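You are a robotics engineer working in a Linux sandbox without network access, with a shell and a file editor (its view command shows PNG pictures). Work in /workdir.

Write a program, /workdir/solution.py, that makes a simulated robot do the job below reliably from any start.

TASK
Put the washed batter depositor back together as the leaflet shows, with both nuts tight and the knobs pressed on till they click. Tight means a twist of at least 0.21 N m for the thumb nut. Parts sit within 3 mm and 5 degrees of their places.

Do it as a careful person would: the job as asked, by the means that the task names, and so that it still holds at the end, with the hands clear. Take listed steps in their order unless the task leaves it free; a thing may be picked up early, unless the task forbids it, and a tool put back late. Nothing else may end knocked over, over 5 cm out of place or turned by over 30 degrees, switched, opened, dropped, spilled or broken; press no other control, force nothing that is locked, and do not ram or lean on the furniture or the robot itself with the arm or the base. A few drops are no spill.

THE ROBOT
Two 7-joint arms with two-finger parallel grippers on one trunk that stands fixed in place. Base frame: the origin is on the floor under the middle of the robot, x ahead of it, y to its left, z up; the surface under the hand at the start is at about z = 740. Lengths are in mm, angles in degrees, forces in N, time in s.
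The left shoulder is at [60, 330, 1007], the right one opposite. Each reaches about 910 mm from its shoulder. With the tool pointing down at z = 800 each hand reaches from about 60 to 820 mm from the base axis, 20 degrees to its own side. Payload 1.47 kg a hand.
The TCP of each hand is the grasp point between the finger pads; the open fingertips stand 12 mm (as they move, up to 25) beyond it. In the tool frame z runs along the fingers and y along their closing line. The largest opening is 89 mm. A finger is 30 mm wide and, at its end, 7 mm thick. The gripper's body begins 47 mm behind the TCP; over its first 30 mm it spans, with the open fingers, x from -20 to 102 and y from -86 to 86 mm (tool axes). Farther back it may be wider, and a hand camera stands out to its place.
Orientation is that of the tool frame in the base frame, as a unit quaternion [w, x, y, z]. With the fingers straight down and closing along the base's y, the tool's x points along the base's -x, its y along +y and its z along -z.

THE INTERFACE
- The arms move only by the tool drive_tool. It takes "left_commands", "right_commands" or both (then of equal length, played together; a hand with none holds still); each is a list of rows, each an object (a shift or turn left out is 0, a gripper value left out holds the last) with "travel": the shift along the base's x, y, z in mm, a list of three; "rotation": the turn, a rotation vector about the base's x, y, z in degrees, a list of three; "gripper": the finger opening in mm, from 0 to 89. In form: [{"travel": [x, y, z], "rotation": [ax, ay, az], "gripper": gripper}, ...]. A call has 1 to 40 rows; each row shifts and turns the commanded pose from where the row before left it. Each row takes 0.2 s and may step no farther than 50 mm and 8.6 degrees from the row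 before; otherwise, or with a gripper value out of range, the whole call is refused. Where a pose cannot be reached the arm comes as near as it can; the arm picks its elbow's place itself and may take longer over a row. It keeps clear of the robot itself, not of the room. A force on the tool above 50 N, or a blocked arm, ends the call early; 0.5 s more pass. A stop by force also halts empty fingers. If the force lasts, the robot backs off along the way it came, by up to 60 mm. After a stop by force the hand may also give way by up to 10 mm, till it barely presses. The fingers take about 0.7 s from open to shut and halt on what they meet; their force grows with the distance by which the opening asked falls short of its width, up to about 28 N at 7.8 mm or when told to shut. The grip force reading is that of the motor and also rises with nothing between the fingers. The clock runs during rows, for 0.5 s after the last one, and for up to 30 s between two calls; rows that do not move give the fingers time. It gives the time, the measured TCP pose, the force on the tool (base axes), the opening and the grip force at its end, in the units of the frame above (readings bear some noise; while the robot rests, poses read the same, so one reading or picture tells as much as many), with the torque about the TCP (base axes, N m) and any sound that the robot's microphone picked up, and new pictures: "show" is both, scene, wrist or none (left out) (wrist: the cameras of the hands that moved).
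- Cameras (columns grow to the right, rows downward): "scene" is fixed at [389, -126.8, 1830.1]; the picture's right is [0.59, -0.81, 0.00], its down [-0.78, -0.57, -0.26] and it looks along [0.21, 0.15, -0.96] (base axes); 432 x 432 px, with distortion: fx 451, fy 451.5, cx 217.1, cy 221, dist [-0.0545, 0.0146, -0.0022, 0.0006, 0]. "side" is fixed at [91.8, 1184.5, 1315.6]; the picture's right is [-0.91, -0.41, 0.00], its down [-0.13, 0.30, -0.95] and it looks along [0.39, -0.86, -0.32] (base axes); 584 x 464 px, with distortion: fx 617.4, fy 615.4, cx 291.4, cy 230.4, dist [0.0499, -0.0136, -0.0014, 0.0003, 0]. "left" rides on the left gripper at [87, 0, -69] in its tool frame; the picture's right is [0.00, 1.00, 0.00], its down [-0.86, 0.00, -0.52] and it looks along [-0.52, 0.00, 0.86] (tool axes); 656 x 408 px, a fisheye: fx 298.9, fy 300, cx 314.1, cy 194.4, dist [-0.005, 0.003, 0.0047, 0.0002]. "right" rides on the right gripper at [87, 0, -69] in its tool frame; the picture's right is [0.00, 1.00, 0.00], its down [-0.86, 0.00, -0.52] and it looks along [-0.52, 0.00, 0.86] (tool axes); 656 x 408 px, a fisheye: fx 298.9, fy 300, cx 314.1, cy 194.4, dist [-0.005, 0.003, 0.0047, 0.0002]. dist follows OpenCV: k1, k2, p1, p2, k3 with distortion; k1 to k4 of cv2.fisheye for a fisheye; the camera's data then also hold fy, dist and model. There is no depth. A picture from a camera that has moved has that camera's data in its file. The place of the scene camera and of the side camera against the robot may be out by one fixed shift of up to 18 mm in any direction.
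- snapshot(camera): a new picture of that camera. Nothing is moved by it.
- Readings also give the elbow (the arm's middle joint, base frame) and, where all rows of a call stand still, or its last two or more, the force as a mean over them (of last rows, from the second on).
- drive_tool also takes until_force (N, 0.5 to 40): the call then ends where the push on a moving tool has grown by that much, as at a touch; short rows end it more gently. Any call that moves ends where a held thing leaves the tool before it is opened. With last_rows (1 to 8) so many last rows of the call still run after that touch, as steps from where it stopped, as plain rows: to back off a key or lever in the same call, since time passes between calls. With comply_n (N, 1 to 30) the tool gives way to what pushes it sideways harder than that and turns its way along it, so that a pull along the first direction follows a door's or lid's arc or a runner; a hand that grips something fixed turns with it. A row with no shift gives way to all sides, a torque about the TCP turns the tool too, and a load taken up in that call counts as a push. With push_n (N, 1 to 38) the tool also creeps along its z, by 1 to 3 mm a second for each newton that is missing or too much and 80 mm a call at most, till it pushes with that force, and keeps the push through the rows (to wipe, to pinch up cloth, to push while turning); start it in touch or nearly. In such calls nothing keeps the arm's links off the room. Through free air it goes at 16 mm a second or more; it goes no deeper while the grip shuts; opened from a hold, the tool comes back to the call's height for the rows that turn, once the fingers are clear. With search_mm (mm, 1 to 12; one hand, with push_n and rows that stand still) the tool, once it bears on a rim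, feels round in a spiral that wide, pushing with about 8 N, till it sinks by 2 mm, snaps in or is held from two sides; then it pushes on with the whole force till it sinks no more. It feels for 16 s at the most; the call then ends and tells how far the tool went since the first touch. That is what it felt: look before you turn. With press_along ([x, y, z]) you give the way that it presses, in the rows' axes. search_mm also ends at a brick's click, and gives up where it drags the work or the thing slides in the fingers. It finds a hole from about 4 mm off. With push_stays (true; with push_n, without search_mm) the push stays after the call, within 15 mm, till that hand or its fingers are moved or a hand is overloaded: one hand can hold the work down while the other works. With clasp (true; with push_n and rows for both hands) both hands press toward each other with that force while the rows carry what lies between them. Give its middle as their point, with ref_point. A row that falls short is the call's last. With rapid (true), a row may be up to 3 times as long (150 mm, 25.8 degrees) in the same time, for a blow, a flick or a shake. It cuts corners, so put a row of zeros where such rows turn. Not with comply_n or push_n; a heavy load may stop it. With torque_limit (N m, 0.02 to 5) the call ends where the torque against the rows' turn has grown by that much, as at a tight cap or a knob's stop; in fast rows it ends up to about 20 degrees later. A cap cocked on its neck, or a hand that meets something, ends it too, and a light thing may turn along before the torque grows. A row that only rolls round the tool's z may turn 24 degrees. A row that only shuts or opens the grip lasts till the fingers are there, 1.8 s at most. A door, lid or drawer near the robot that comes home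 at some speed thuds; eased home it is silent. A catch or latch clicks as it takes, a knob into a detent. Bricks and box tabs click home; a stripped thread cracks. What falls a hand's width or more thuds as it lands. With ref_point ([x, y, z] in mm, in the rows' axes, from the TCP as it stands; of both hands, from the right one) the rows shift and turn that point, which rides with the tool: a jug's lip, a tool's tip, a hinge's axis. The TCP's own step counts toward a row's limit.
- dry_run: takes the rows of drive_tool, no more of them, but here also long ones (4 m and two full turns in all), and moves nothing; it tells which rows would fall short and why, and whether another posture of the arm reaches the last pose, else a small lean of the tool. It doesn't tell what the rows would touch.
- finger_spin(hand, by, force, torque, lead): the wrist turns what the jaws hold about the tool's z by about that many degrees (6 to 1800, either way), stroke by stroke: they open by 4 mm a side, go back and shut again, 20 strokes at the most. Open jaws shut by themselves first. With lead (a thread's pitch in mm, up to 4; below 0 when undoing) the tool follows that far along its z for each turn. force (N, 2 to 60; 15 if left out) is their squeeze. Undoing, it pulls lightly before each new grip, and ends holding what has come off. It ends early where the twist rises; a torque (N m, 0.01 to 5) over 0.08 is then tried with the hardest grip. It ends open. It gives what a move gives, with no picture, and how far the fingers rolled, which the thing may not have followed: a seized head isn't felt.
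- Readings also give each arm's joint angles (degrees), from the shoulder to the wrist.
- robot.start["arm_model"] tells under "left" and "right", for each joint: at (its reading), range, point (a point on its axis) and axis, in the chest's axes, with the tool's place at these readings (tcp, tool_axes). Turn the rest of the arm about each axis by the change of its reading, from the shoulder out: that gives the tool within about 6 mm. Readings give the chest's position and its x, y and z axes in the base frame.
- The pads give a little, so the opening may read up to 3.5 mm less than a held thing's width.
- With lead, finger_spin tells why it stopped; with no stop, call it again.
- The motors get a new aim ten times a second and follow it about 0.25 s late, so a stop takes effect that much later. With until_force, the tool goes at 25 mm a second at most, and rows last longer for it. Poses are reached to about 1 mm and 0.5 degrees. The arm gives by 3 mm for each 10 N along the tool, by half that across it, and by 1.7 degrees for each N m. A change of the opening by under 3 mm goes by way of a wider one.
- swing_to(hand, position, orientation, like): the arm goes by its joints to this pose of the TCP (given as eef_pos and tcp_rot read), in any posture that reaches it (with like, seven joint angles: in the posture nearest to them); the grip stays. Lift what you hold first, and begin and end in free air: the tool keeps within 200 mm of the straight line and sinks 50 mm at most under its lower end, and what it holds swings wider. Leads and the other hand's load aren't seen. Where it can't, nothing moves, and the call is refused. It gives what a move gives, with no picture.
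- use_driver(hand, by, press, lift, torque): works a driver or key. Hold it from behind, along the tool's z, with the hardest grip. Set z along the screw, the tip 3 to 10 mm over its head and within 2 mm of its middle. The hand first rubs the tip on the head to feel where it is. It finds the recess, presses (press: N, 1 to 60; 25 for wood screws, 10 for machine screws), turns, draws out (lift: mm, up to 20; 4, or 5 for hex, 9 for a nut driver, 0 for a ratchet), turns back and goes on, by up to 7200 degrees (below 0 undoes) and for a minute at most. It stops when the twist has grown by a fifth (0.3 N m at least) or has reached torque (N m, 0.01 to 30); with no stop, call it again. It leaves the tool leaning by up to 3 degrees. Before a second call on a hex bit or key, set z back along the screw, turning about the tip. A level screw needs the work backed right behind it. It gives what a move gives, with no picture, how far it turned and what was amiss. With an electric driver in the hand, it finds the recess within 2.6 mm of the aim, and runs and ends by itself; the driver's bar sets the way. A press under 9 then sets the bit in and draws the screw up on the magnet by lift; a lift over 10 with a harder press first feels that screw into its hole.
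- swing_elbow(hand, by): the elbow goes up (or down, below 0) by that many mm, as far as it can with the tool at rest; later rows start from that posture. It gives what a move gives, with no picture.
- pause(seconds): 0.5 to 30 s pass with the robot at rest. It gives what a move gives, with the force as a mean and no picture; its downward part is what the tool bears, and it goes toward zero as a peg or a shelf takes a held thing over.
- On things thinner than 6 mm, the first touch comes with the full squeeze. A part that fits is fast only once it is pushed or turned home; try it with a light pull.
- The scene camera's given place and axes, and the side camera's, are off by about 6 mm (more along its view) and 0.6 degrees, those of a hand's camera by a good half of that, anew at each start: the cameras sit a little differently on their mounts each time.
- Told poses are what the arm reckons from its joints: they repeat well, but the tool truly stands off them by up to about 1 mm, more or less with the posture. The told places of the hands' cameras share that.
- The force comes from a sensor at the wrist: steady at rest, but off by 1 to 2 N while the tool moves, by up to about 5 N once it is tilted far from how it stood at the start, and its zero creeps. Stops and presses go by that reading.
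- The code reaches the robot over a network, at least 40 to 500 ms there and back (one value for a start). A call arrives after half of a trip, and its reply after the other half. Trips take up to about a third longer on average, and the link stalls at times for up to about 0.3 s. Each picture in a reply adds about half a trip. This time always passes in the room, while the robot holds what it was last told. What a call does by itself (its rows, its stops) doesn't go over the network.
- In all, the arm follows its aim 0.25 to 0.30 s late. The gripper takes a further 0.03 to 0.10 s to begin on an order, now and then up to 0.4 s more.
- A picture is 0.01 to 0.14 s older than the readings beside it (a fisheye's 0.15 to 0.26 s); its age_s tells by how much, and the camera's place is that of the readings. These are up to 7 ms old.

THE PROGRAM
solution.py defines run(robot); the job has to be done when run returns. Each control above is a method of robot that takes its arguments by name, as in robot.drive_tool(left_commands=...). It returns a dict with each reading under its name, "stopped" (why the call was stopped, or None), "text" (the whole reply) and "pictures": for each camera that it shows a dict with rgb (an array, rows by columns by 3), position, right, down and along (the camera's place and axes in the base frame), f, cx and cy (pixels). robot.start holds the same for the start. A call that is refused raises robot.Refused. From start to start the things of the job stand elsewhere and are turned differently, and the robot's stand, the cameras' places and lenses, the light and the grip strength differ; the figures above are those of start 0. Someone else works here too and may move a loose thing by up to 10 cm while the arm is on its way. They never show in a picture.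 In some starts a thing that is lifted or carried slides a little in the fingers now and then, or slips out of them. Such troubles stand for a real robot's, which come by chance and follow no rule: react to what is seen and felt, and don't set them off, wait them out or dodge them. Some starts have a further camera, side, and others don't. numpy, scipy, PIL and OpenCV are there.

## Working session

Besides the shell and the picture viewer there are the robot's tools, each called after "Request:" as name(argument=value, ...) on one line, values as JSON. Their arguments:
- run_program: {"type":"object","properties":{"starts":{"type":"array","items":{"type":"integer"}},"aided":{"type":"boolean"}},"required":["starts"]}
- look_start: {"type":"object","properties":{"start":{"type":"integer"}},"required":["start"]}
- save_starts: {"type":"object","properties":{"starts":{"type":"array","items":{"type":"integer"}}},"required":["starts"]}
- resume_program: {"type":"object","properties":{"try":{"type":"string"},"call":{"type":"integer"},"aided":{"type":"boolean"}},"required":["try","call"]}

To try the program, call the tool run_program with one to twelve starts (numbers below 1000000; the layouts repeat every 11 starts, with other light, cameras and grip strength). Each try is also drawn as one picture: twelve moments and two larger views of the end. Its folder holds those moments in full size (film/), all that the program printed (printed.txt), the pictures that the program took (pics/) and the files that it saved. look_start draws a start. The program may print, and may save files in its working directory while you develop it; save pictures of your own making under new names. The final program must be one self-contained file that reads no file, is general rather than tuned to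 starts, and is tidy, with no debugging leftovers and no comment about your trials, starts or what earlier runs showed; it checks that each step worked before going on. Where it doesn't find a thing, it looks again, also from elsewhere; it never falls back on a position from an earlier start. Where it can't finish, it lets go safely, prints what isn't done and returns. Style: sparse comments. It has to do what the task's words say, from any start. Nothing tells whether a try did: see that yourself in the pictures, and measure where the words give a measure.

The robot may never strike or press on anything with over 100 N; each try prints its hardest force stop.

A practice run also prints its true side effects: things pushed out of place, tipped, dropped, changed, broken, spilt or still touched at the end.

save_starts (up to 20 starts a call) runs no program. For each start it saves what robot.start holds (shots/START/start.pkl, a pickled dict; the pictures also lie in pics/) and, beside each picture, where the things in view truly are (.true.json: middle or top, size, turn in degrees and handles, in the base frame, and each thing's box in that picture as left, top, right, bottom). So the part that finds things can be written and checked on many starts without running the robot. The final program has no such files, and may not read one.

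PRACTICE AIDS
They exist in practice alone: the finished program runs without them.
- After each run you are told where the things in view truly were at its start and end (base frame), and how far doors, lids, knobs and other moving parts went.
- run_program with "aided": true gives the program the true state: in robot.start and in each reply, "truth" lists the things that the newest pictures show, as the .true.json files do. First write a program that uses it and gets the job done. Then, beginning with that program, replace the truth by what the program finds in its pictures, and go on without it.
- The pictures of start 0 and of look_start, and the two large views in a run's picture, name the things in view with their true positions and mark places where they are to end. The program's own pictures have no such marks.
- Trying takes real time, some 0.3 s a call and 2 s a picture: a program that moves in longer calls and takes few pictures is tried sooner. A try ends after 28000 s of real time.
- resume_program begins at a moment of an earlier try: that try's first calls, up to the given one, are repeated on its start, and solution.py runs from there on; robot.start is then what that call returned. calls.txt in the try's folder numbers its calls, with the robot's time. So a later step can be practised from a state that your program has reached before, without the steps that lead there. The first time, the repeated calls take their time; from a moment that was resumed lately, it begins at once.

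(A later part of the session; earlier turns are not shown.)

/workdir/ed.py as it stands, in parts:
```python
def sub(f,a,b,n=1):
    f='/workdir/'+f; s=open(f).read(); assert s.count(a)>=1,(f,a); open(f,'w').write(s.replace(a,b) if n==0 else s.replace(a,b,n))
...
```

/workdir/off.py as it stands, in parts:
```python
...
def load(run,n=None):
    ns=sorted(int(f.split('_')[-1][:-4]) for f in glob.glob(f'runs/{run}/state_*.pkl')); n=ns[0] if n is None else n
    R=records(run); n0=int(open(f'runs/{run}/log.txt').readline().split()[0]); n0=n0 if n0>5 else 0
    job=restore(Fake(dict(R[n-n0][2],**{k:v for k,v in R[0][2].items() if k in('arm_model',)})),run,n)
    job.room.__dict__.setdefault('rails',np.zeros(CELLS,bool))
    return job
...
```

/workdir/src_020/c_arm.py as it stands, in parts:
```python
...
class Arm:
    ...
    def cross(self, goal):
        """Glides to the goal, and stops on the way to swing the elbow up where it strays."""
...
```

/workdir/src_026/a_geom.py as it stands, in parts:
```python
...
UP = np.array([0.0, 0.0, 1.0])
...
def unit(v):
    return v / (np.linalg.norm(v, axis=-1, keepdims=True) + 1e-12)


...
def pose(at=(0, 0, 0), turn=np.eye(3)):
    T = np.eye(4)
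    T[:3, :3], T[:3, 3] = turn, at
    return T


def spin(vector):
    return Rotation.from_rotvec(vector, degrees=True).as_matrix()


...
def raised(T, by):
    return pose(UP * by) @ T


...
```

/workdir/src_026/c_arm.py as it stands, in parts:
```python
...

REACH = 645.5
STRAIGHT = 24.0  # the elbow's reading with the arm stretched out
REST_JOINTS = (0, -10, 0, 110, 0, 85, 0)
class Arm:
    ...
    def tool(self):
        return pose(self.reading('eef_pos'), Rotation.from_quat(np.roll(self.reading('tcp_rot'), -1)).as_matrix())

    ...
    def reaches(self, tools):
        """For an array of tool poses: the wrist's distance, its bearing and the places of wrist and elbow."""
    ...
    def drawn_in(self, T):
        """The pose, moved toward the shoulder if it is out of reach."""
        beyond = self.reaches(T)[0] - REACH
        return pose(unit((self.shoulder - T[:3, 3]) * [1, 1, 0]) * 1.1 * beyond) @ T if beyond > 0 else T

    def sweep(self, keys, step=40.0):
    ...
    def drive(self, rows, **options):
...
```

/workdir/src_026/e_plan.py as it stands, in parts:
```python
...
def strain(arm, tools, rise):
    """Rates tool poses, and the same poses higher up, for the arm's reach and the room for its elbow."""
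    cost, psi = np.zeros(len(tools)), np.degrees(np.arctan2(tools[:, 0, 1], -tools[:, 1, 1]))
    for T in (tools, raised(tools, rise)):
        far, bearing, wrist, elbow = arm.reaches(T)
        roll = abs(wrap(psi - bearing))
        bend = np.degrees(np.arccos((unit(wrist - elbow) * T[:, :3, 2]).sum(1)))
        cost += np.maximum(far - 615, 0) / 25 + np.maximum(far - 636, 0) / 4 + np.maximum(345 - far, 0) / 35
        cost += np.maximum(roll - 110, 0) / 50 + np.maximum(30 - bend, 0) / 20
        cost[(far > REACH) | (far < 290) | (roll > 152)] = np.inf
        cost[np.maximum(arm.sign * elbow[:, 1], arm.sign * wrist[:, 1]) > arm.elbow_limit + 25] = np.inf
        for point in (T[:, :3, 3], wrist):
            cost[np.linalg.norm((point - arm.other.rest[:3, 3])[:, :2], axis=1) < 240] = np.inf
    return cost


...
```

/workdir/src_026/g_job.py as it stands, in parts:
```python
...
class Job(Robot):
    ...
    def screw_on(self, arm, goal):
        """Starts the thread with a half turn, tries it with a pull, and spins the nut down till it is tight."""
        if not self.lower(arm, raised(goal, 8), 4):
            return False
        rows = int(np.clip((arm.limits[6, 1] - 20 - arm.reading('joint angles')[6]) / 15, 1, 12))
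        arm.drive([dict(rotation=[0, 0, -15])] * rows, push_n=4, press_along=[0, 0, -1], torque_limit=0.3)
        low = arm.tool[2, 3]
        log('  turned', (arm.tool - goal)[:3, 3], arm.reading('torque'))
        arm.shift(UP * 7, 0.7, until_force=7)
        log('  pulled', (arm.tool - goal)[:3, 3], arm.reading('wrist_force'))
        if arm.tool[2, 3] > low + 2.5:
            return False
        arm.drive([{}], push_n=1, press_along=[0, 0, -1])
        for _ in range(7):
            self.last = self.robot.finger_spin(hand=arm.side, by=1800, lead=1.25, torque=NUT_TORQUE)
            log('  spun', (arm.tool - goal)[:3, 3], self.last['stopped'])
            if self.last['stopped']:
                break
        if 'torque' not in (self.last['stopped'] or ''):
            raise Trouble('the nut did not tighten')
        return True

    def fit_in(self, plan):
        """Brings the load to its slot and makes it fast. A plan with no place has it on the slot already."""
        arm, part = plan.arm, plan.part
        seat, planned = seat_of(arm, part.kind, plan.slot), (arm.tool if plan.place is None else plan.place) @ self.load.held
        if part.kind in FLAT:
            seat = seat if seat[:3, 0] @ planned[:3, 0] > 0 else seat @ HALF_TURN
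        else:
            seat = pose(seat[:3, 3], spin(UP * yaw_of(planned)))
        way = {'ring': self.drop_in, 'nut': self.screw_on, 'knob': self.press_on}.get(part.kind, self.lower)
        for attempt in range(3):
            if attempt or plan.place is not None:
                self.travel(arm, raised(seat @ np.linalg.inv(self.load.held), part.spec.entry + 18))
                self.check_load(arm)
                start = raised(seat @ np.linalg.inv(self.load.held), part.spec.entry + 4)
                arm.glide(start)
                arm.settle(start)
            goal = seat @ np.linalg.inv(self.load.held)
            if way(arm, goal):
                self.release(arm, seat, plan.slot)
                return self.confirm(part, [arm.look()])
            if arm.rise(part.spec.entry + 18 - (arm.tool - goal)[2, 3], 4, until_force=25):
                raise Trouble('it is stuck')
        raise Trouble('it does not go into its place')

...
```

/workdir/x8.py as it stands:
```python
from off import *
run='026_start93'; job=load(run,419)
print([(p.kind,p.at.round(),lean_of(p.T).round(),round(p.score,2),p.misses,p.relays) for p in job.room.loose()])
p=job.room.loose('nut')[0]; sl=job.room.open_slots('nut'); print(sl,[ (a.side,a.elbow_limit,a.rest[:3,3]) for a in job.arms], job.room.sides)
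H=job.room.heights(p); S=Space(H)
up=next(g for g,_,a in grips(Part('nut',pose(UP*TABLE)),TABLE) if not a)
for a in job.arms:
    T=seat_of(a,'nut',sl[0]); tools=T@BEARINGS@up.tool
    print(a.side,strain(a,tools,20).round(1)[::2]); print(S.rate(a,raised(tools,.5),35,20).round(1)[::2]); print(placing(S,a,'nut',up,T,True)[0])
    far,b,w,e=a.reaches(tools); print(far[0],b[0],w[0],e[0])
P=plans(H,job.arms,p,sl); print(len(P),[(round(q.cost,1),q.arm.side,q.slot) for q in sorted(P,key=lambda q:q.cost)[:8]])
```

```bash
cd /workdir && python3 - <<'E'
from ed import *
sub('src/c_arm.py','''        """The pose, moved toward the shoulder if it is out of reach."""
        beyond = self.reaches(T)[0] - REACH
        return pose(unit((self.shoulder - T[:3, 3]) * [1, 1, 0]) * 1.1 * beyond) @ T if beyond > 0 else T
''','''        """The pose; if it is out of reach, leaned by up to a degree and then moved toward the shoulder."""
        beyond, inward = self.reaches(T)[0] - REACH, unit((self.shoulder - T[:3, 3]) * [1, 1, 0])
        if beyond <= 0:
            return T
        T = pose(T[:3, 3], spin(np.cross(UP, inward) * min(beyond / LEAN_GAIN, 1)) @ T[:3, :3])
        return pose(inward * 1.1 * max(self.reaches(T)[0] - REACH, 0)) @ T
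''')
sub('src/c_arm.py','''REACH = 645.5
''','''REACH = 645.5  # of the wrist from the shoulder
LEAN_GAIN = 4.0  # the reach gained by leaning the tool by a degree
''')
sub('src/e_plan.py','''    for T in (tools, raised(tools, rise)):
''','''    for T, reach in ((tools, REACH), (raised(tools, rise), REACH + LEAN_GAIN)):
''')
sub('src/e_plan.py','cost[(far > REACH) |','cost[(far > reach) |')
sub('src/g_job.py','''                start = raised(seat @ np.linalg.inv(self.load.held), part.spec.entry + 4)
''','''                start = arm.drawn_in(raised(seat @ np.linalg.inv(self.load.held), part.spec.entry + 4))
''')
sub('src/g_job.py','''arm.drive([dict(rotation=[0, 0, -15])] * rows,''','''arm.drive([dict(rotation=(15 * arm.tool[:3, 2]).tolist())] * rows,''')
E
python3 x8.py | sed -e 's/np.float64//g; s/array//g' | tr -s ' ' | tail -1;  ./C 026_start94 366 400 | cut -c1-220
```

```text
11 [((6.6), 'right', -122.0), ((13.6), 'right', None), ((14.5), 'right', None), ((14.9), 'right', None), ((15.1), 'right', None), ((15.3), 'right', None), ((15.5), 'right', None), ((15.7), 'right', None)]
366     drive r 2 {'show': 'wrist'} [677.7, -151.8, 938.0] F [0.0, 0.1, 0.6] w 28.1 18.9 E -281  
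366   in hand [-0.01 -0.09  0.04] -0.22 0.85
367     drive r 3  [678.0, -152.3, 923.5] F [0.3, -0.2, 0.3] w 28.1 18.7 E -280  
368     drive r 2  [677.9, -152.2, 923.2] F [0.3, 0.2, 0.1] w 28.1 19.0 E -280  
369     drive r 2  [677.3, -151.6, 924.0] F [0.2, 0.2, 0.2] w 28.1 19.1 E -281  
370     drive r 2  [677.9, -152.2, 923.7] F [0.4, 0.4, 0.0] w 28.1 19.3 E -280  
371     drive r 13 {'until_force': 4} [677.9, -152.4, 910.9] F [0.5, -0.2, 1.3] w 28.1 19.1 E -281 stopped in row 12 (right hand): TOUCH 
371   lowered [ 0.18 -0.3  -0.73] [ 0.5 -0.2  1.3]
372     drive r 12 {'push_n': 4, 'press_along': [0, 0, -1], 'torque_limit': 0.3} [677.9, -152.4, 910.3] F [0.2, -0.1, 3.6] w 28.1 19.2 E -233  
372   turned [ 0.18 -0.3   6.67] [-0.03  0.07  0.02]
373     drive r 11 {'until_force': 7} [678.0, -152.4, 910.3] F [-0.2, 0.2, -0.9] w 28.1 18.5 E -234 stopped in row 10 (right hand): TOUCH 
373   pulled [ 0.28 -0.3   6.67] [-0.2  0.2 -0.9]
374     drive r 1 {'push_n': 1, 'press_along': [0, 0, -1]} [678.0, -152.4, 910.3] F [0.1, 0.1, 0.0] w 28.1 18.8 E -234  
375     finge r 0 {'by': 1800, 'lead': 1.25, 'torque': 0.3} [678.6, -152.4, 907.2] F [-0.2, -0.2, 0.9] w 42.2 0.1 E -225  ['fingers rolled: 990.0', 'strokes: 7']
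375   spun [ 0.88 -0.3   3.57] None
376     finge r 0 {'by': 1800, 'lead': 1.25, 'torque': 0.3} [678.3, -152.5, 904.5] F [-0.2, 0.2, 1.3] w 42.2 0.1 E -231  ['fingers rolled: 890.0', 'strokes: 6']
376   spun [ 0.58 -0.4   0.87] None
377     finge r 0 {'by': 1800, 'lead': 1.25, 'torque': 0.3} [677.3, -153.2, 904.5] F [0.1, -0.2, 1.0] w 42.6 0.1 E -235  ['fingers rolled: 281.0', 'strokes: 8']
377   spun [-0.42 -1.1   0.87] None
378     finge r 0 {'by': 1800, 'lead': 1.25, 'torque': 0.3} [675.5, -151.9, 906.0] F [0.0, 0.2, 0.7] w 42.2 0.1 E -124  ['fingers rolled: 250.0', 'strokes: 8']
378   spun [-2.22  0.2   2.37] None
379     finge r 0 {'by': 1800, 'lead': 1.25, 'torque': 0.3} [675.5, -152.0, 906.2] F [-0.5, -0.3, 0.9] w 27.7 22.3 E -122 the arm has no room for the strokes ['fingers rolled: 2.0', 'strokes: 5', 'stopped: the arm has no
379   spun [-2.22  0.1   2.57] the arm has no room for the strokes
379 TROUBLE the nut did not tighten
380     pause r 0 {'seconds': 2} [675.5, -152.0, 906.2] F [-0.1, 0.0, 0.8] w 27.7 22.3 E -122  
381     drive r 1 {'until_force': 20} [675.0, -151.8, 907.0] F [1.0, 0.4, -7.3] w 27.7 22.5 E -121  
382     drive r 40  [675.6, -150.1, 918.4] F [0.0, -0.2, 0.8] w 0.0 18.4 E -123 stopped in row 9 (right hand): the held thing left the tool; the commanded pose is now the measured one ['stopped in row 9 (right hand): the
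382 TROUBLE again it slipped from the fingers
383     pause r 0 {'seconds': 2} [675.5, -150.4, 918.2] F [-0.3, -0.3, 1.0] w 0.0 18.6 E -123  
384     drive r 1  [675.5, -150.4, 918.2] F [-0.2, -0.3, 0.8] w 8.0 0.0 E -123  
385     drive r 1 {'until_force': 15} [675.6, -150.4, 927.6] F [-0.2, 0.0, 0.7] w 8.0 0.1 E -124  
386     drive r 2 {'show': 'wrist'} [675.5, -150.3, 927.5] F [0.0, 0.0, 0.8] w 8.0 0.1 E -124  
387     drive r 2  [673.3, -151.9, 928.1] F [-0.2, 0.3, 1.5] w 8.0 0.0 E -129  
388     swing r 0  [673.2, -151.6, 928.1] F [-0.2, 0.6, 1.0] w 8.0 0.1 E -157  
389     drive r 2  [668.8, -151.9, 927.4] F [-0.2, 0.2, 1.0] w 8.0 0.0 E -154  
390     swing r 0  [668.6, -152.4, 927.7] F [0.2, 0.1, 0.7] w 8.0 0.1 E -183  
391     drive r 18  [637.2, -161.2, 927.4] F [-0.2, -0.9, -0.4] w 8.0 0.0 E -275  
392     drive r 1  [637.8, -161.7, 926.9] F [0.1, -1.0, -0.2] w 88.5 0.1 E -274  
393     drive r 4  [637.2, -161.3, 975.4] F [0.4, -0.8, -0.1] w 88.5 0.0 E -288  
394     drive r 2 {'show': 'wrist'} [637.1, -161.5, 975.0] F [0.2, -0.9, -0.2] w 88.5 0.0 E -288  
394   in slot nut [ 0.62 -0.02  2.79] 0.91 1.0
394   in slot nut [0.23 0.02 4.14] 0.39 0.0
394   seek nut [ 675.6 -150.1] [(array([430.65,  -8.92, 749.28]), 0, 1.3), (array([ 678.36, -152.16,  885.07]), 0, 2.0)]
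394 CHECKPOINT nut 2 1042.2
394 plan nut [ 678.36 -152.16  885.07] 0 right 1.01 [60.  0.] 39 -122.0 [112.42   0.  ] 0 
395     drive r 9  [678.2, -151.8, 975.3] F [-0.2, -0.4, 0.7] w 88.5 0.1 E -243  
396     drive r 1  [678.0, -151.9, 975.4] F [-0.3, -0.2, 0.7] w 39.5 0.0 E -242  
397     drive r 3  [679.0, -152.6, 1000.8] F [0.6, -0.1, 0.9] w 39.5 0.0 E -245  
398     drive r 2 {'show': 'wrist'} [679.0, -152.5, 1000.7] F [0.5, -0.4, 0.9] w 39.5 0.1 E -245  
398   sight 1 [ 678.75 -151.45  876.07] 0.75 free [ 678.46 -151.03  874.84] 2.8 0.86
398 plan nut [ 678.75 -151.45  885.07] 0 right 4.85 [60.  0.] 39 -122.0 [112.42   0.  ] 0 
399     drive r 4  [678.1, -151.3, 929.5] F [0.4, -0.2, 0.7] w 39.5 0.0 E -241  
400     drive r 2 {'show': 'wrist'} [678.2, -151.4, 929.8] F [0.1, -0.2, 0.7] w 39.5 0.0 E -241  
400   sight 2 [ 678.88 -150.86  876.07] 0.57 free [ 677.98 -151.92  873.83] 1.03 0.84
```

```bash
cd /workdir && ls && wc -l src/*.py && cat src/g_job.py
```

```text
B
C
L
P.py
S
Z.py
ba.pkl
ba.py
ba2.py
ba3.py
build.sh
cam.py
dev.py
e1.py
e2.py
ed.py
ik.py
lib.py
lib0.py
m.py
mont.py
off.py
ortho.py
pics
rp.py
runs
shots
solution.py
src
src_020
src_021
src_022
src_023
src_024
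src_026
src_old
start0
sw.py
t1.py
t2.py
t3.py
t4.py
t5.py
t6.py
t7.py
t8.py
t9.py
u1.py
u10.py
u2.py
u3.py
u4.py
u5.py
u6.py
u7.py
u8.py
u9.py
up.py
v
vert.py
w1.py
w10.py
w11.py
w12.py
w13.py
w14.py
w15.py
w16.py
w17.py
w18.py
w19.py
w2.py
w20.py
w21.py
w22.py
w23.py
w24.py
w25.py
w26.py
w27.py
w28.py
w29.py
w3.py
w30.py
w4.py
w5.py
w6.py
w7.py
w8.py
w9.py
x1.py
x2.py
x3.py
x4.py
x5.py
x6.py
x7.py
x8.py
x9.py
x_hand.py
   272 src/a_geom.py
   271 src/b_vision.py
   248 src/c_arm.py
   365 src/d_room.py
   250 src/e_plan.py
   218 src/f_job.py
   416 src/g_job.py
    11 src/z_run.py
  2051 total


# ---------------------------------------------------------------- the job

NUT_TORQUE = 0.3


def squared(part, tool):
    """A part's pose in the tool frame once the pads have centred and squared it."""
    H = np.linalg.inv(tool) @ part.T
    grip, axis = apply(H, UP * part.spec.grip) * [1, 0, 1], unit(H[:3, 2] * [1, 0, 1])
    x = np.array([0, np.sign(H[1, 0]), 0.0]) if part.kind in FLAT else np.cross([0, -1.0, 0], axis)
    return pose(grip - axis * part.spec.grip, np.column_stack([x, np.cross(axis, x), axis]))


def apart(shape, A, B):
    return np.linalg.norm(apply(A, shape.all_points) - apply(B, shape.all_points), axis=1).max()


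def in_hand(part, view, held, sideways):
    """Measures a held part's pose in the tool frame. Gives it and the share of its edges that agree."""
    y = view.tool[:3, 1]
    moves = np.array([np.r_[UP, 0, 0, 0], np.r_[0, 0, 0, y], np.r_[sideways * np.cross(y, UP), 0, 0, 0], np.r_[0.3 * y, 0, 0, 0]])
    shape = ALL_ROUND.get(part.kind, part.shape.face) if part.fallen else part.shape.face
    T, match = fit(shape, view.tool @ held, [view], moves, (3.5, 2, 1, 0.5), stiff=1.0)
    return np.linalg.inv(view.tool) @ T, match


class Job(Robot):
    # ---- choosing

    def choose(self, parts, slots, avoid=None, wanted=lambda plan: True, anyhow=False):
        """The cheapest plan that can be carried out for one of the parts, or None."""
        maps = {part: self.room.heights(part) for part in parts}
        options = [plan for part in parts for plan in plans(maps[part], self.arms, part, slots, anyhow)]

        def rank(plan):
            return plan.cost + 0.8 * leftover(options, plan, slots) - 2 * (plan.part.at[0] > self.room.frame[0, 3])

        for plan in sorted(filter(wanted, options), key=rank)[:30]:
            heights = maps[plan.part]
            if plan.slot is None:
                plan = plan._replace(place=self.parking(plan.arm, plan.part, plan.grip, heights, slots, avoid), avoid=avoid)
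            if plan.place is None:
                continue
            arm, start, goal = plan.arm, raised(plan.pick, 30), raised(plan.place, plan.part.spec.entry + 18)
            poses = route(arm, heights, start, goal, self.outline(plan.grip.width, plan.part, np.linalg.inv(plan.grip.tool)), True)
            if poses and arm.can(arm.sweep([arm.tool, raised(plan.pick, LIFT), plan.pick], 60) + poses[::2] + [plan.place]):
                log('plan', plan.part.kind, plan.part.at, round(lean_of(plan.part.T)), arm.side, plan.cost, np.array(tool_angles(plan.pick)), plan.opening, plan.slot, np.array(tool_angles(plan.place)), plan.grip.lean, plan.place[:2, 3] if plan.slot is None else '')
                return plan
        return None if anyhow else self.choose(parts, slots, avoid, wanted, True)

    def parking(self, arm, part, grip, heights, slots=(), avoid=None):
        """A tool pose that sets a part down on the mat, in reach of an arm that also reaches the slots."""
        def reached(other, at):
            return strain(other, pose(at) @ BEARINGS @ pose(turn=tool_axes(0, 0)), LIFT).min() < 1.5

        def free(T):
            return heights[under(apply(T, part.shape.all_points), 12)].max() < TABLE + 1

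        space, level = Space(heights), arm.frame[2, 3]
        takers = [a for a in self.arms if any(reached(a, seat_of(a, part.kind, s)[:3, 3]) for s in slots)] or self.arms
        for spot in self.free_spots((520, 0), heights):
            useless = not part.fallen and np.linalg.norm((spot - part.at)[:2]) < 30
            if useless or avoid is not None and np.linalg.norm((spot - avoid)[:2]) < 130:
                continue
            T = pose(spot) @ part.shape.resting(level, grip.lean)
            if free(T) and any(reached(a, spot + UP * level) for a in takers):
                cost, place = placing(space, arm, part.kind, grip, T, False)
                if cost < 4 and free(place @ np.linalg.inv(grip.tool)):
                    return place
        return None

    def make_room(self, part):
        """A plan that moves a neighbour away from a part that can't be taken, or None."""
        def ease(gone):
            heights = self.room.heights(part, [p for p in self.room.parts if p not in gone])
            return min([plan.cost for plan in plans(heights, self.arms, part, part.spec.slots)], default=999)

        near = [p for p in self.room.loose() if p is not part and (p.kind not in FLAT or p.relays) and p.misses < 4]
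        near = sorted((p for p in near if part.distance(p) < 110 + part.shape.radius + p.shape.radius), key=part.distance)
        now = ease([])
        for gone in [[p] for p in near] + [near]:
            if gone and ease(gone) < now - 2:
                plan = self.choose(gone, (), part.at)
                if plan:
                    return plan
        return None

    def way_to(self, parts, slots):
        """A plan for one of the parts; failing that after a closer look, one that makes room for it."""
        plan = self.choose(parts, slots)
        for part in parts:
            if plan is None:
                views = [view for side in (-45, 45) for view in self.look_down(part.at + [0, side, 0])]
                self.room.notice(views, zone_round(part.at, 160))
                for same in filter(part.clashes, self.room.loose(part.kind)):
                    plan = plan or self.choose([same], slots) or self.make_room(same)
                    same.misses += 2 * (plan is None)
        return plan

    def walled_in(self):
        """A plan that brings forward a part that the growing depositor would make hard to take, or None."""
        order = list(SPECS)
        for part in self.room.loose():
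            x, y, _ = apply(np.linalg.inv(self.room.frame), part.at)
            if part.kind in FLAT + ('nozzle',) or part.misses or part.relays or x < -130 or abs(y) > 240:
                continue
            before = order[:order.index(part.kind)]
            then = [Part(k, seat_of(self.arms[0], k, s), slot=s) for k in before for s in SPECS[k].slots]
            then += [Part(part.kind, seat_of(self.arms[0], part.kind, s), slot=s) for s in part.spec.slots[1:]]
            then += [p for p in self.room.loose() if p.kind not in before]
            later = min([plan.cost for plan in plans(self.room.heights(part, then), self.arms, part, part.spec.slots)], default=99)
            plan = self.way_to([part], ()) if later > 40 else self.choose([part], ()) if later > 11 else None
            if plan and plan.cost < later - 3:
                log('  walled in', later)
                return plan
        return None

    # ---- taking

    def sight(self, arm, part, views):
        """Measures a loose part's pose. Gives it and the share of its edges that agree."""
        views = [self.room.suited(view, part.kind) if part.fallen else view for view in views]
        T, lowest = part.T, part.points[:, 2].min() - arm.frame[2, 3]
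        for level in (0, REST_TOP):
            if abs(lowest - level) < 2.5:
                T = raised(T, level - lowest)
        T, match = part.locate(T, views, part.moves, (6, 3, 1.5, 0.7), 0.1 if part.fallen else 0.02)
        across = unit(np.cross(UP + [0.01, 0, 0], T[:3, 2]))
        turns = np.eye(3) if part.kind in FLAT else [across, np.cross(across, T[:3, 2])]
        moves = np.vstack([np.eye(6)[:3], np.hstack([np.zeros_like(turns), turns])])
        free, better = part.locate(T, views, moves, (5, 3, 1.5, 0.7), 0.3)
        log('  sight', len(views), T[:3, 3], match, 'free', free[:3, 3], lean_of(free), better)
        if len(views) > 1 and better > match + (0.03 if part.fallen else 0.2):
            return free, better
        return T, max(match, better - 0.1)

    def approach(self, plan):
        """Looks at the part from above. Gives the view and the part as it is now known."""
        arm, part = plan.arm, plan.part
        self.travel(arm, raised(plan.pick, LIFT), plan.opening)
        view = self.look(arm)
        self.room.notice([view], zone_round(part.at, 160))
        same = [p for p in self.room.loose(part.kind) if p.clashes(part)]
        if same:
            T, match = self.sight(arm, same[0], [view])
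            if match > 0.45:
                same[0].T, same[0].score = T, 1 + match
                return view, same[0]
            same[0].misses, same[0].score = same[0].misses + 1 + (match < 0.3), 1.0
        raise Trouble('it is not where it was')

    def take(self, plan, slots):
        arm = plan.arm
        first, part = self.approach(plan)
        part.misses += 1
        plan = self.choose(self.room.loose(part.kind) if slots else [part], slots, plan.avoid, lambda p: (p.arm, p.part) == (arm, part))
        if plan is None:
            raise Trouble('there is no room for the fingers')
        tips = apply(plan.pick, block((-15, 15), [0], [fingertip(plan.opening)]))[:, 2].min()
        hover = part.points[:, 2].max() + 12 - tips
        self.travel(arm, raised(plan.pick, LIFT if apart(part.shape, plan.pick, raised(arm.tool, -LIFT)) > 10 else hover), plan.opening)
        arm.glide(raised(plan.pick, hover))
        pick, second = plan.pick, arm.look()
        if part.kind in FASTENERS and part.kind in self.room.toppled:
            T, match = part.examine([second, first])
            if match > 0.4 and abs(lean_of(T) - lean_of(part.T)) > 60:
                part.T, part.score = T, 2.0
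                raise Trouble('it lies another way up')
        part.tried += (pick,)
        T, match = self.sight(arm, part, [first, second])
        if match > 0.45 and part.locate(T, [second], SLIDE, (1,), 0.02)[1] > 0.35:
            moved = T @ np.linalg.inv(part.T)
            pick = moved @ pick if part.fallen or part.kind in FLAT else pose(apply(moved, part.at) - part.at) @ pick
            part.T = T
        elif part.gone(second) or not Space(self.room.heights(part)).blind(pick[None], part.at)[0]:
            raise Trouble('it has moved')
        arm.settle(raised(pick, hover), 0.7)
        if arm.shift(-UP * (hover - 3.5), 5, until_force=5):
            raise Trouble('the fingers met something')
        if part.kind == 'ring':
            arm.shift(-UP * 12, 1.2, until_force=2.5)
        else:
            arm.settle(pick, 0.7)
        arm.grip(0 if plan.grip.askew and part.fallen else plan.grip.width - (3 if part.kind == 'ring' else 12 if part.fallen else 9))
        log('  grip', part.kind, arm.width, arm.reading('grasp_force'), (arm.tool - pick)[:3, 3])
        if not arm.opening + 1.3 < arm.width < plan.grip.width + 2.5:
            raise Trouble('the grip missed')
        view = arm.look()
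        held = np.linalg.inv(view.tool) @ part.T if plan.grip.askew else squared(part, view.tool)
        seen, match = in_hand(part, view, held, 1.0)
        log('  in hand', apply(seen, part.shape.middle) - apply(held, part.shape.middle), turn_of(seen[:3, :3] @ held[:3, :3].T)[1], match)
        self.load = Load(part, plan.grip, seen if match > 0.6 and apart(part.shape, seen, held) > 3 else held, seen, arm.width)
        self.room.vacate(part)
        for slot in slots:
            if part.kind in FASTENERS and not part.fallen and np.linalg.norm((seat_of(arm, part.kind, slot) - part.T)[:2, 3]) < 4:
                return plan._replace(slot=slot, place=None)
        if arm.rise(30, 8, until_force=15):
            raise Trouble('it is stuck')
        part.misses, part.tried = part.misses - 1, ()
        return plan

    def check_load(self, arm):
        """Makes sure that the part is still held, and follows it if it has slid in the fingers."""
        part, _, held, before, width = self.load
        view = arm.look()
        if arm.width < arm.opening + 1:
            raise Trouble('it slipped from the fingers')
        narrow, down = arm.width < width - 5, -view.tool[2, :3]
        slides = [(by, *in_hand(part, view, pose(down * by) @ before, 0.3)) for by in np.arange(0, 17, 4) + 16 * narrow]
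        _, seen, match = max(slides, key=lambda slide: slide[2] - 0.006 * slide[0])
        log('  in hand', apply(seen, part.shape.middle) - apply(before, part.shape.middle), turn_of(seen[:3, :3] @ before[:3, :3].T)[1], match)
        if narrow or match > 0.48 and apart(part.shape, seen, before) > 2.5:
            log('  SLID')
            self.load = self.load._replace(held=seen @ np.linalg.inv(before) @ held, seen=seen, width=arm.width)
        if narrow:
            arm.grip(arm.width - 9)
            raise Trouble('it has slid too far')

    # ---- setting down and fitting

    def release(self, arm, T, slot):
        part = self.load.part
        self.load, part.T, part.slot, part.score = None, T, slot, 1.3
        arm.grip(max(arm.width, part.spec.width) + 7)
        arm.rise(45)

    def set_down(self, arm, place):
        part = self.load.part
        self.travel(arm, raised(place, 30))
        self.check_load(arm)
        gap = apply(arm.tool @ self.load.held, part.shape.all_points)[:, 2].min() - arm.frame[2, 3]
        if not arm.shift(-UP * max(gap - 7, 0), 4, until_force=4):
            arm.shift(-UP * 22, 1.3, until_force=3)
        T = arm.tool @ self.load.held
        if lean_of(T) < 25:
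            T = pose((*T[:2, 3], arm.frame[2, 3]), spin(UP * yaw_of(T)))
        part.relays += 1
        self.release(arm, T, None)
        self.room.notice([self.look(arm)], zone_round(part.at, 120))

    def lower(self, arm, goal, force=6.0):
        """Lowers the load to its place, feeling for it if need be. Tells whether it got there."""
        arm.shift(-UP * max((arm.tool - goal)[2, 3] + 6, 2), 1.5, until_force=force)
        log('  lowered', (arm.tool - goal)[:3, 3], arm.reading('wrist_force'))
        if (arm.tool - goal)[2, 3] > 2.5:
            arm.drive([{}], push_n=10, search_mm=4, press_along=[0, 0, -1])
            log('  searched', (arm.tool - goal)[:3, 3], arm.reading('wrist_force'))
        return (arm.tool - goal)[2, 3] < 2.5

    def drop_in(self, arm, goal):
        """The ring is let go at the rim of the nozzle's cup, where the fingers can't follow."""
        arm.shift(-UP * 10, 1.2, until_force=3)
        log('  lowered', (arm.tool - goal)[:3, 3], arm.reading('wrist_force'))
        return True

    def press_on(self, arm, goal):
        arm.clicked = False
        arm.shift(-UP * ((arm.tool - goal)[2, 3] + 7), 1.5, until_force=6)
        log('  lowered', (arm.tool - goal)[:3, 3], arm.reading('wrist_force'))
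        if not arm.clicked and (arm.tool - goal)[2, 3] > 8:
            arm.drive([{}], push_n=10, search_mm=4, press_along=[0, 0, -1])
        for force in (12, 20):
            if not arm.clicked and (arm.tool - goal)[2, 3] < 8:
                arm.shift(-UP * 15, 1.0, until_force=force)
                log('  pressed', (arm.tool - goal)[:3, 3], arm.reading('wrist_force'))
        return arm.clicked or (arm.tool - goal)[2, 3] < 1

    def screw_on(self, arm, goal):
        """Starts the thread with a half turn, tries it with a pull, and spins the nut down till it is tight."""
        if not self.lower(arm, raised(goal, 8), 4):
            return False
        rows = int(np.clip((arm.limits[6, 1] - 20 - arm.reading('joint angles')[6]) / 15, 1, 12))
        arm.drive([dict(rotation=(15 * arm.tool[:3, 2]).tolist())] * rows, push_n=4, press_along=[0, 0, -1], torque_limit=0.3)
        low = arm.tool[2, 3]
        log('  turned', (arm.tool - goal)[:3, 3], arm.reading('torque'))
        arm.shift(UP * 7, 0.7, until_force=7)
        log('  pulled', (arm.tool - goal)[:3, 3], arm.reading('wrist_force'))
        if arm.tool[2, 3] > low + 2.5:
            return False
        arm.drive([{}], push_n=1, press_along=[0, 0, -1])
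        for _ in range(7):
            self.last = self.robot.finger_spin(hand=arm.side, by=1800, lead=1.25, torque=NUT_TORQUE)
            log('  spun', (arm.tool - goal)[:3, 3], self.last['stopped'])
            if self.last['stopped']:
                break
        if 'torque' not in (self.last['stopped'] or ''):
            raise Trouble('the nut did not tighten')
        return True

    def fit_in(self, plan):
        """Brings the load to its slot and makes it fast. A plan with no place has it on the slot already."""
        arm, part = plan.arm, plan.part
        seat, planned = seat_of(arm, part.kind, plan.slot), (arm.tool if plan.place is None else plan.place) @ self.load.held
        if part.kind in FLAT:
            seat = seat if seat[:3, 0] @ planned[:3, 0] > 0 else seat @ HALF_TURN
        else:
            seat = pose(seat[:3, 3], spin(UP * yaw_of(planned)))
        way = {'ring': self.drop_in, 'nut': self.screw_on, 'knob': self.press_on}.get(part.kind, self.lower)
        for attempt in range(3):
            if attempt or plan.place is not None:
                self.travel(arm, raised(seat @ np.linalg.inv(self.load.held), part.spec.entry + 18))
                self.check_load(arm)
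                start = arm.drawn_in(raised(seat @ np.linalg.inv(self.load.held), part.spec.entry + 4))
                arm.glide(start)
                arm.settle(start)
            goal = seat @ np.linalg.inv(self.load.held)
            if way(arm, goal):
                self.release(arm, seat, plan.slot)
                return self.confirm(part, [arm.look()])
            if arm.rise(part.spec.entry + 18 - (arm.tool - goal)[2, 3], 4, until_force=25):
                raise Trouble('it is stuck')
        raise Trouble('it does not go into its place')

    def confirm(self, part, views, within=2.5):
        """Looks whether a part sits at its seat, and takes it off the list if it does not."""
        def home(views):
            T = self.room.in_slot(part.kind, part.T, views) if views else None
            return T is not None and abs((T - part.T)[2, 3]) < within

        if not home(views) and not home(self.look_down(part.at)):
            self.room.parts.remove(part)
            self.room.toppled.add(part.kind)
            raise Trouble('it does not sit in its place')

    def review(self):
        """The barrels stand loose till the plate is on, so they are looked at again after a mishap among them."""
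        barrels = [p for p in self.room.parts if p.kind == 'barrel' and p.slot is not None]
        views = self.look_down(self.room.frame[:3, 3]) if barrels else []
        for part in barrels:
            self.confirm(part, views, 4.5)
        self.shaken = False

    # ---- the whole

    def let_go(self):
        """Gets the hand free and empty. Gives the part that it has lost, if it has lost one."""
        arm, load = self.busy, self.load
        self.last = self.robot.pause(seconds=2)
        if load and arm.opening + 1 < arm.width < load.grip.width + 2.5:
            arm.rise(25, 6, until_force=20)
            place = self.parking(arm, load.part, load.grip, self.room.heights(load.part))
            if place is not None:
                return self.set_down(arm, place)
            arm.shift(-UP * 200, 5, until_force=4)
        if load:
            self.load = None
            self.room.parts.remove(load.part)
            self.room.toppled.add(load.part.kind)
        if arm.width < 80:
            arm.grip(arm.width + 8)
        arm.rise(np.clip(TABLE + 160 - arm.tool[2, 3], 10, 90), until_force=15)
        return load and load.part

    def recover(self, kind):
        """Frees the hand after trouble, and looks at what is there now."""
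        arm, where = self.busy, self.busy.tool[:3, 3]
        self.shaken |= np.linalg.norm((where - self.room.frame[:3, 3])[:2]) < 300 and bool(self.room.open_slots('plate'))
        lost = self.let_go()
        self.room.notice([self.look(arm)], zone_round(arm.tool[:3, 3], 200))
        self.seek(lost.kind if lost else kind, where)

    def advance(self, kind):
        """Does the next thing toward fitting a part of this kind."""
        room, slots = self.room, self.room.open_slots(kind)
        atop = [p for p in room.loose('plate') if p.points[:, 2].max() > TABLE + SHELF and p.misses < 4]
        if self.shaken and room.open_slots('plate') and not atop:
            return self.review()
        if all(p.misses > 1 for p in room.loose(kind)):
            self.seek(kind, room.frame[:3, 3] + [120, 0, 0])
            if room.open_slots(kind) != slots:
                return
        plan = self.way_to(atop, ()) if atop else self.walled_in() if len(slots) == len(SPECS[kind].slots) else None
        plan = plan or self.way_to(room.loose(kind), slots)
        if plan is None:
            raise Trouble('it was not found, or there is no way to take it')
        plan = self.take(plan, slots if plan.part.kind == kind and not atop else ())
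        if plan.slot is None:
            self.set_down(plan.arm, plan.place)
        else:
            self.fit_in(plan)

    def assemble(self):
        for kind in SPECS:
            if self.room.missing(kind):
                self.seek(kind, self.room.frame[:3, 3] + [120, 0, 0])
        tries = dict.fromkeys(SPECS, 0)
        while kind := next((kind for kind in SPECS if self.room.open_slots(kind)), None):
            tries[kind] += 1
            if tries[kind] > 14 + 4 * len(SPECS[kind].slots) or self.vain_searches > 6:
                raise Trouble(f'a {kind} could not be fitted')
            checkpoint(self, kind)
            try:
                self.advance(kind)
            except Trouble as trouble:
                log('TROUBLE', trouble)
                self.persist(lambda: self.recover(kind))

    def persist(self, action):
        """Tries something with the busy arm till it goes through without trouble, three times at most."""
        for _ in range(3 if self.busy else 0):
            try:
                return action()
            except Trouble as trouble:
                log('TROUBLE again', trouble)
                continue

    def withdraw(self):
        if self.load or self.busy.tool[2, 3] < TABLE + 150:
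            self.let_go()
        self.park()

    def left_undone(self):
        counts = {kind: len(self.room.open_slots(kind) if self.room else spec.slots) for kind, spec in SPECS.items()}
        return ', '.join(f'{count} x {kind}' for kind, count in counts.items() if count)
```

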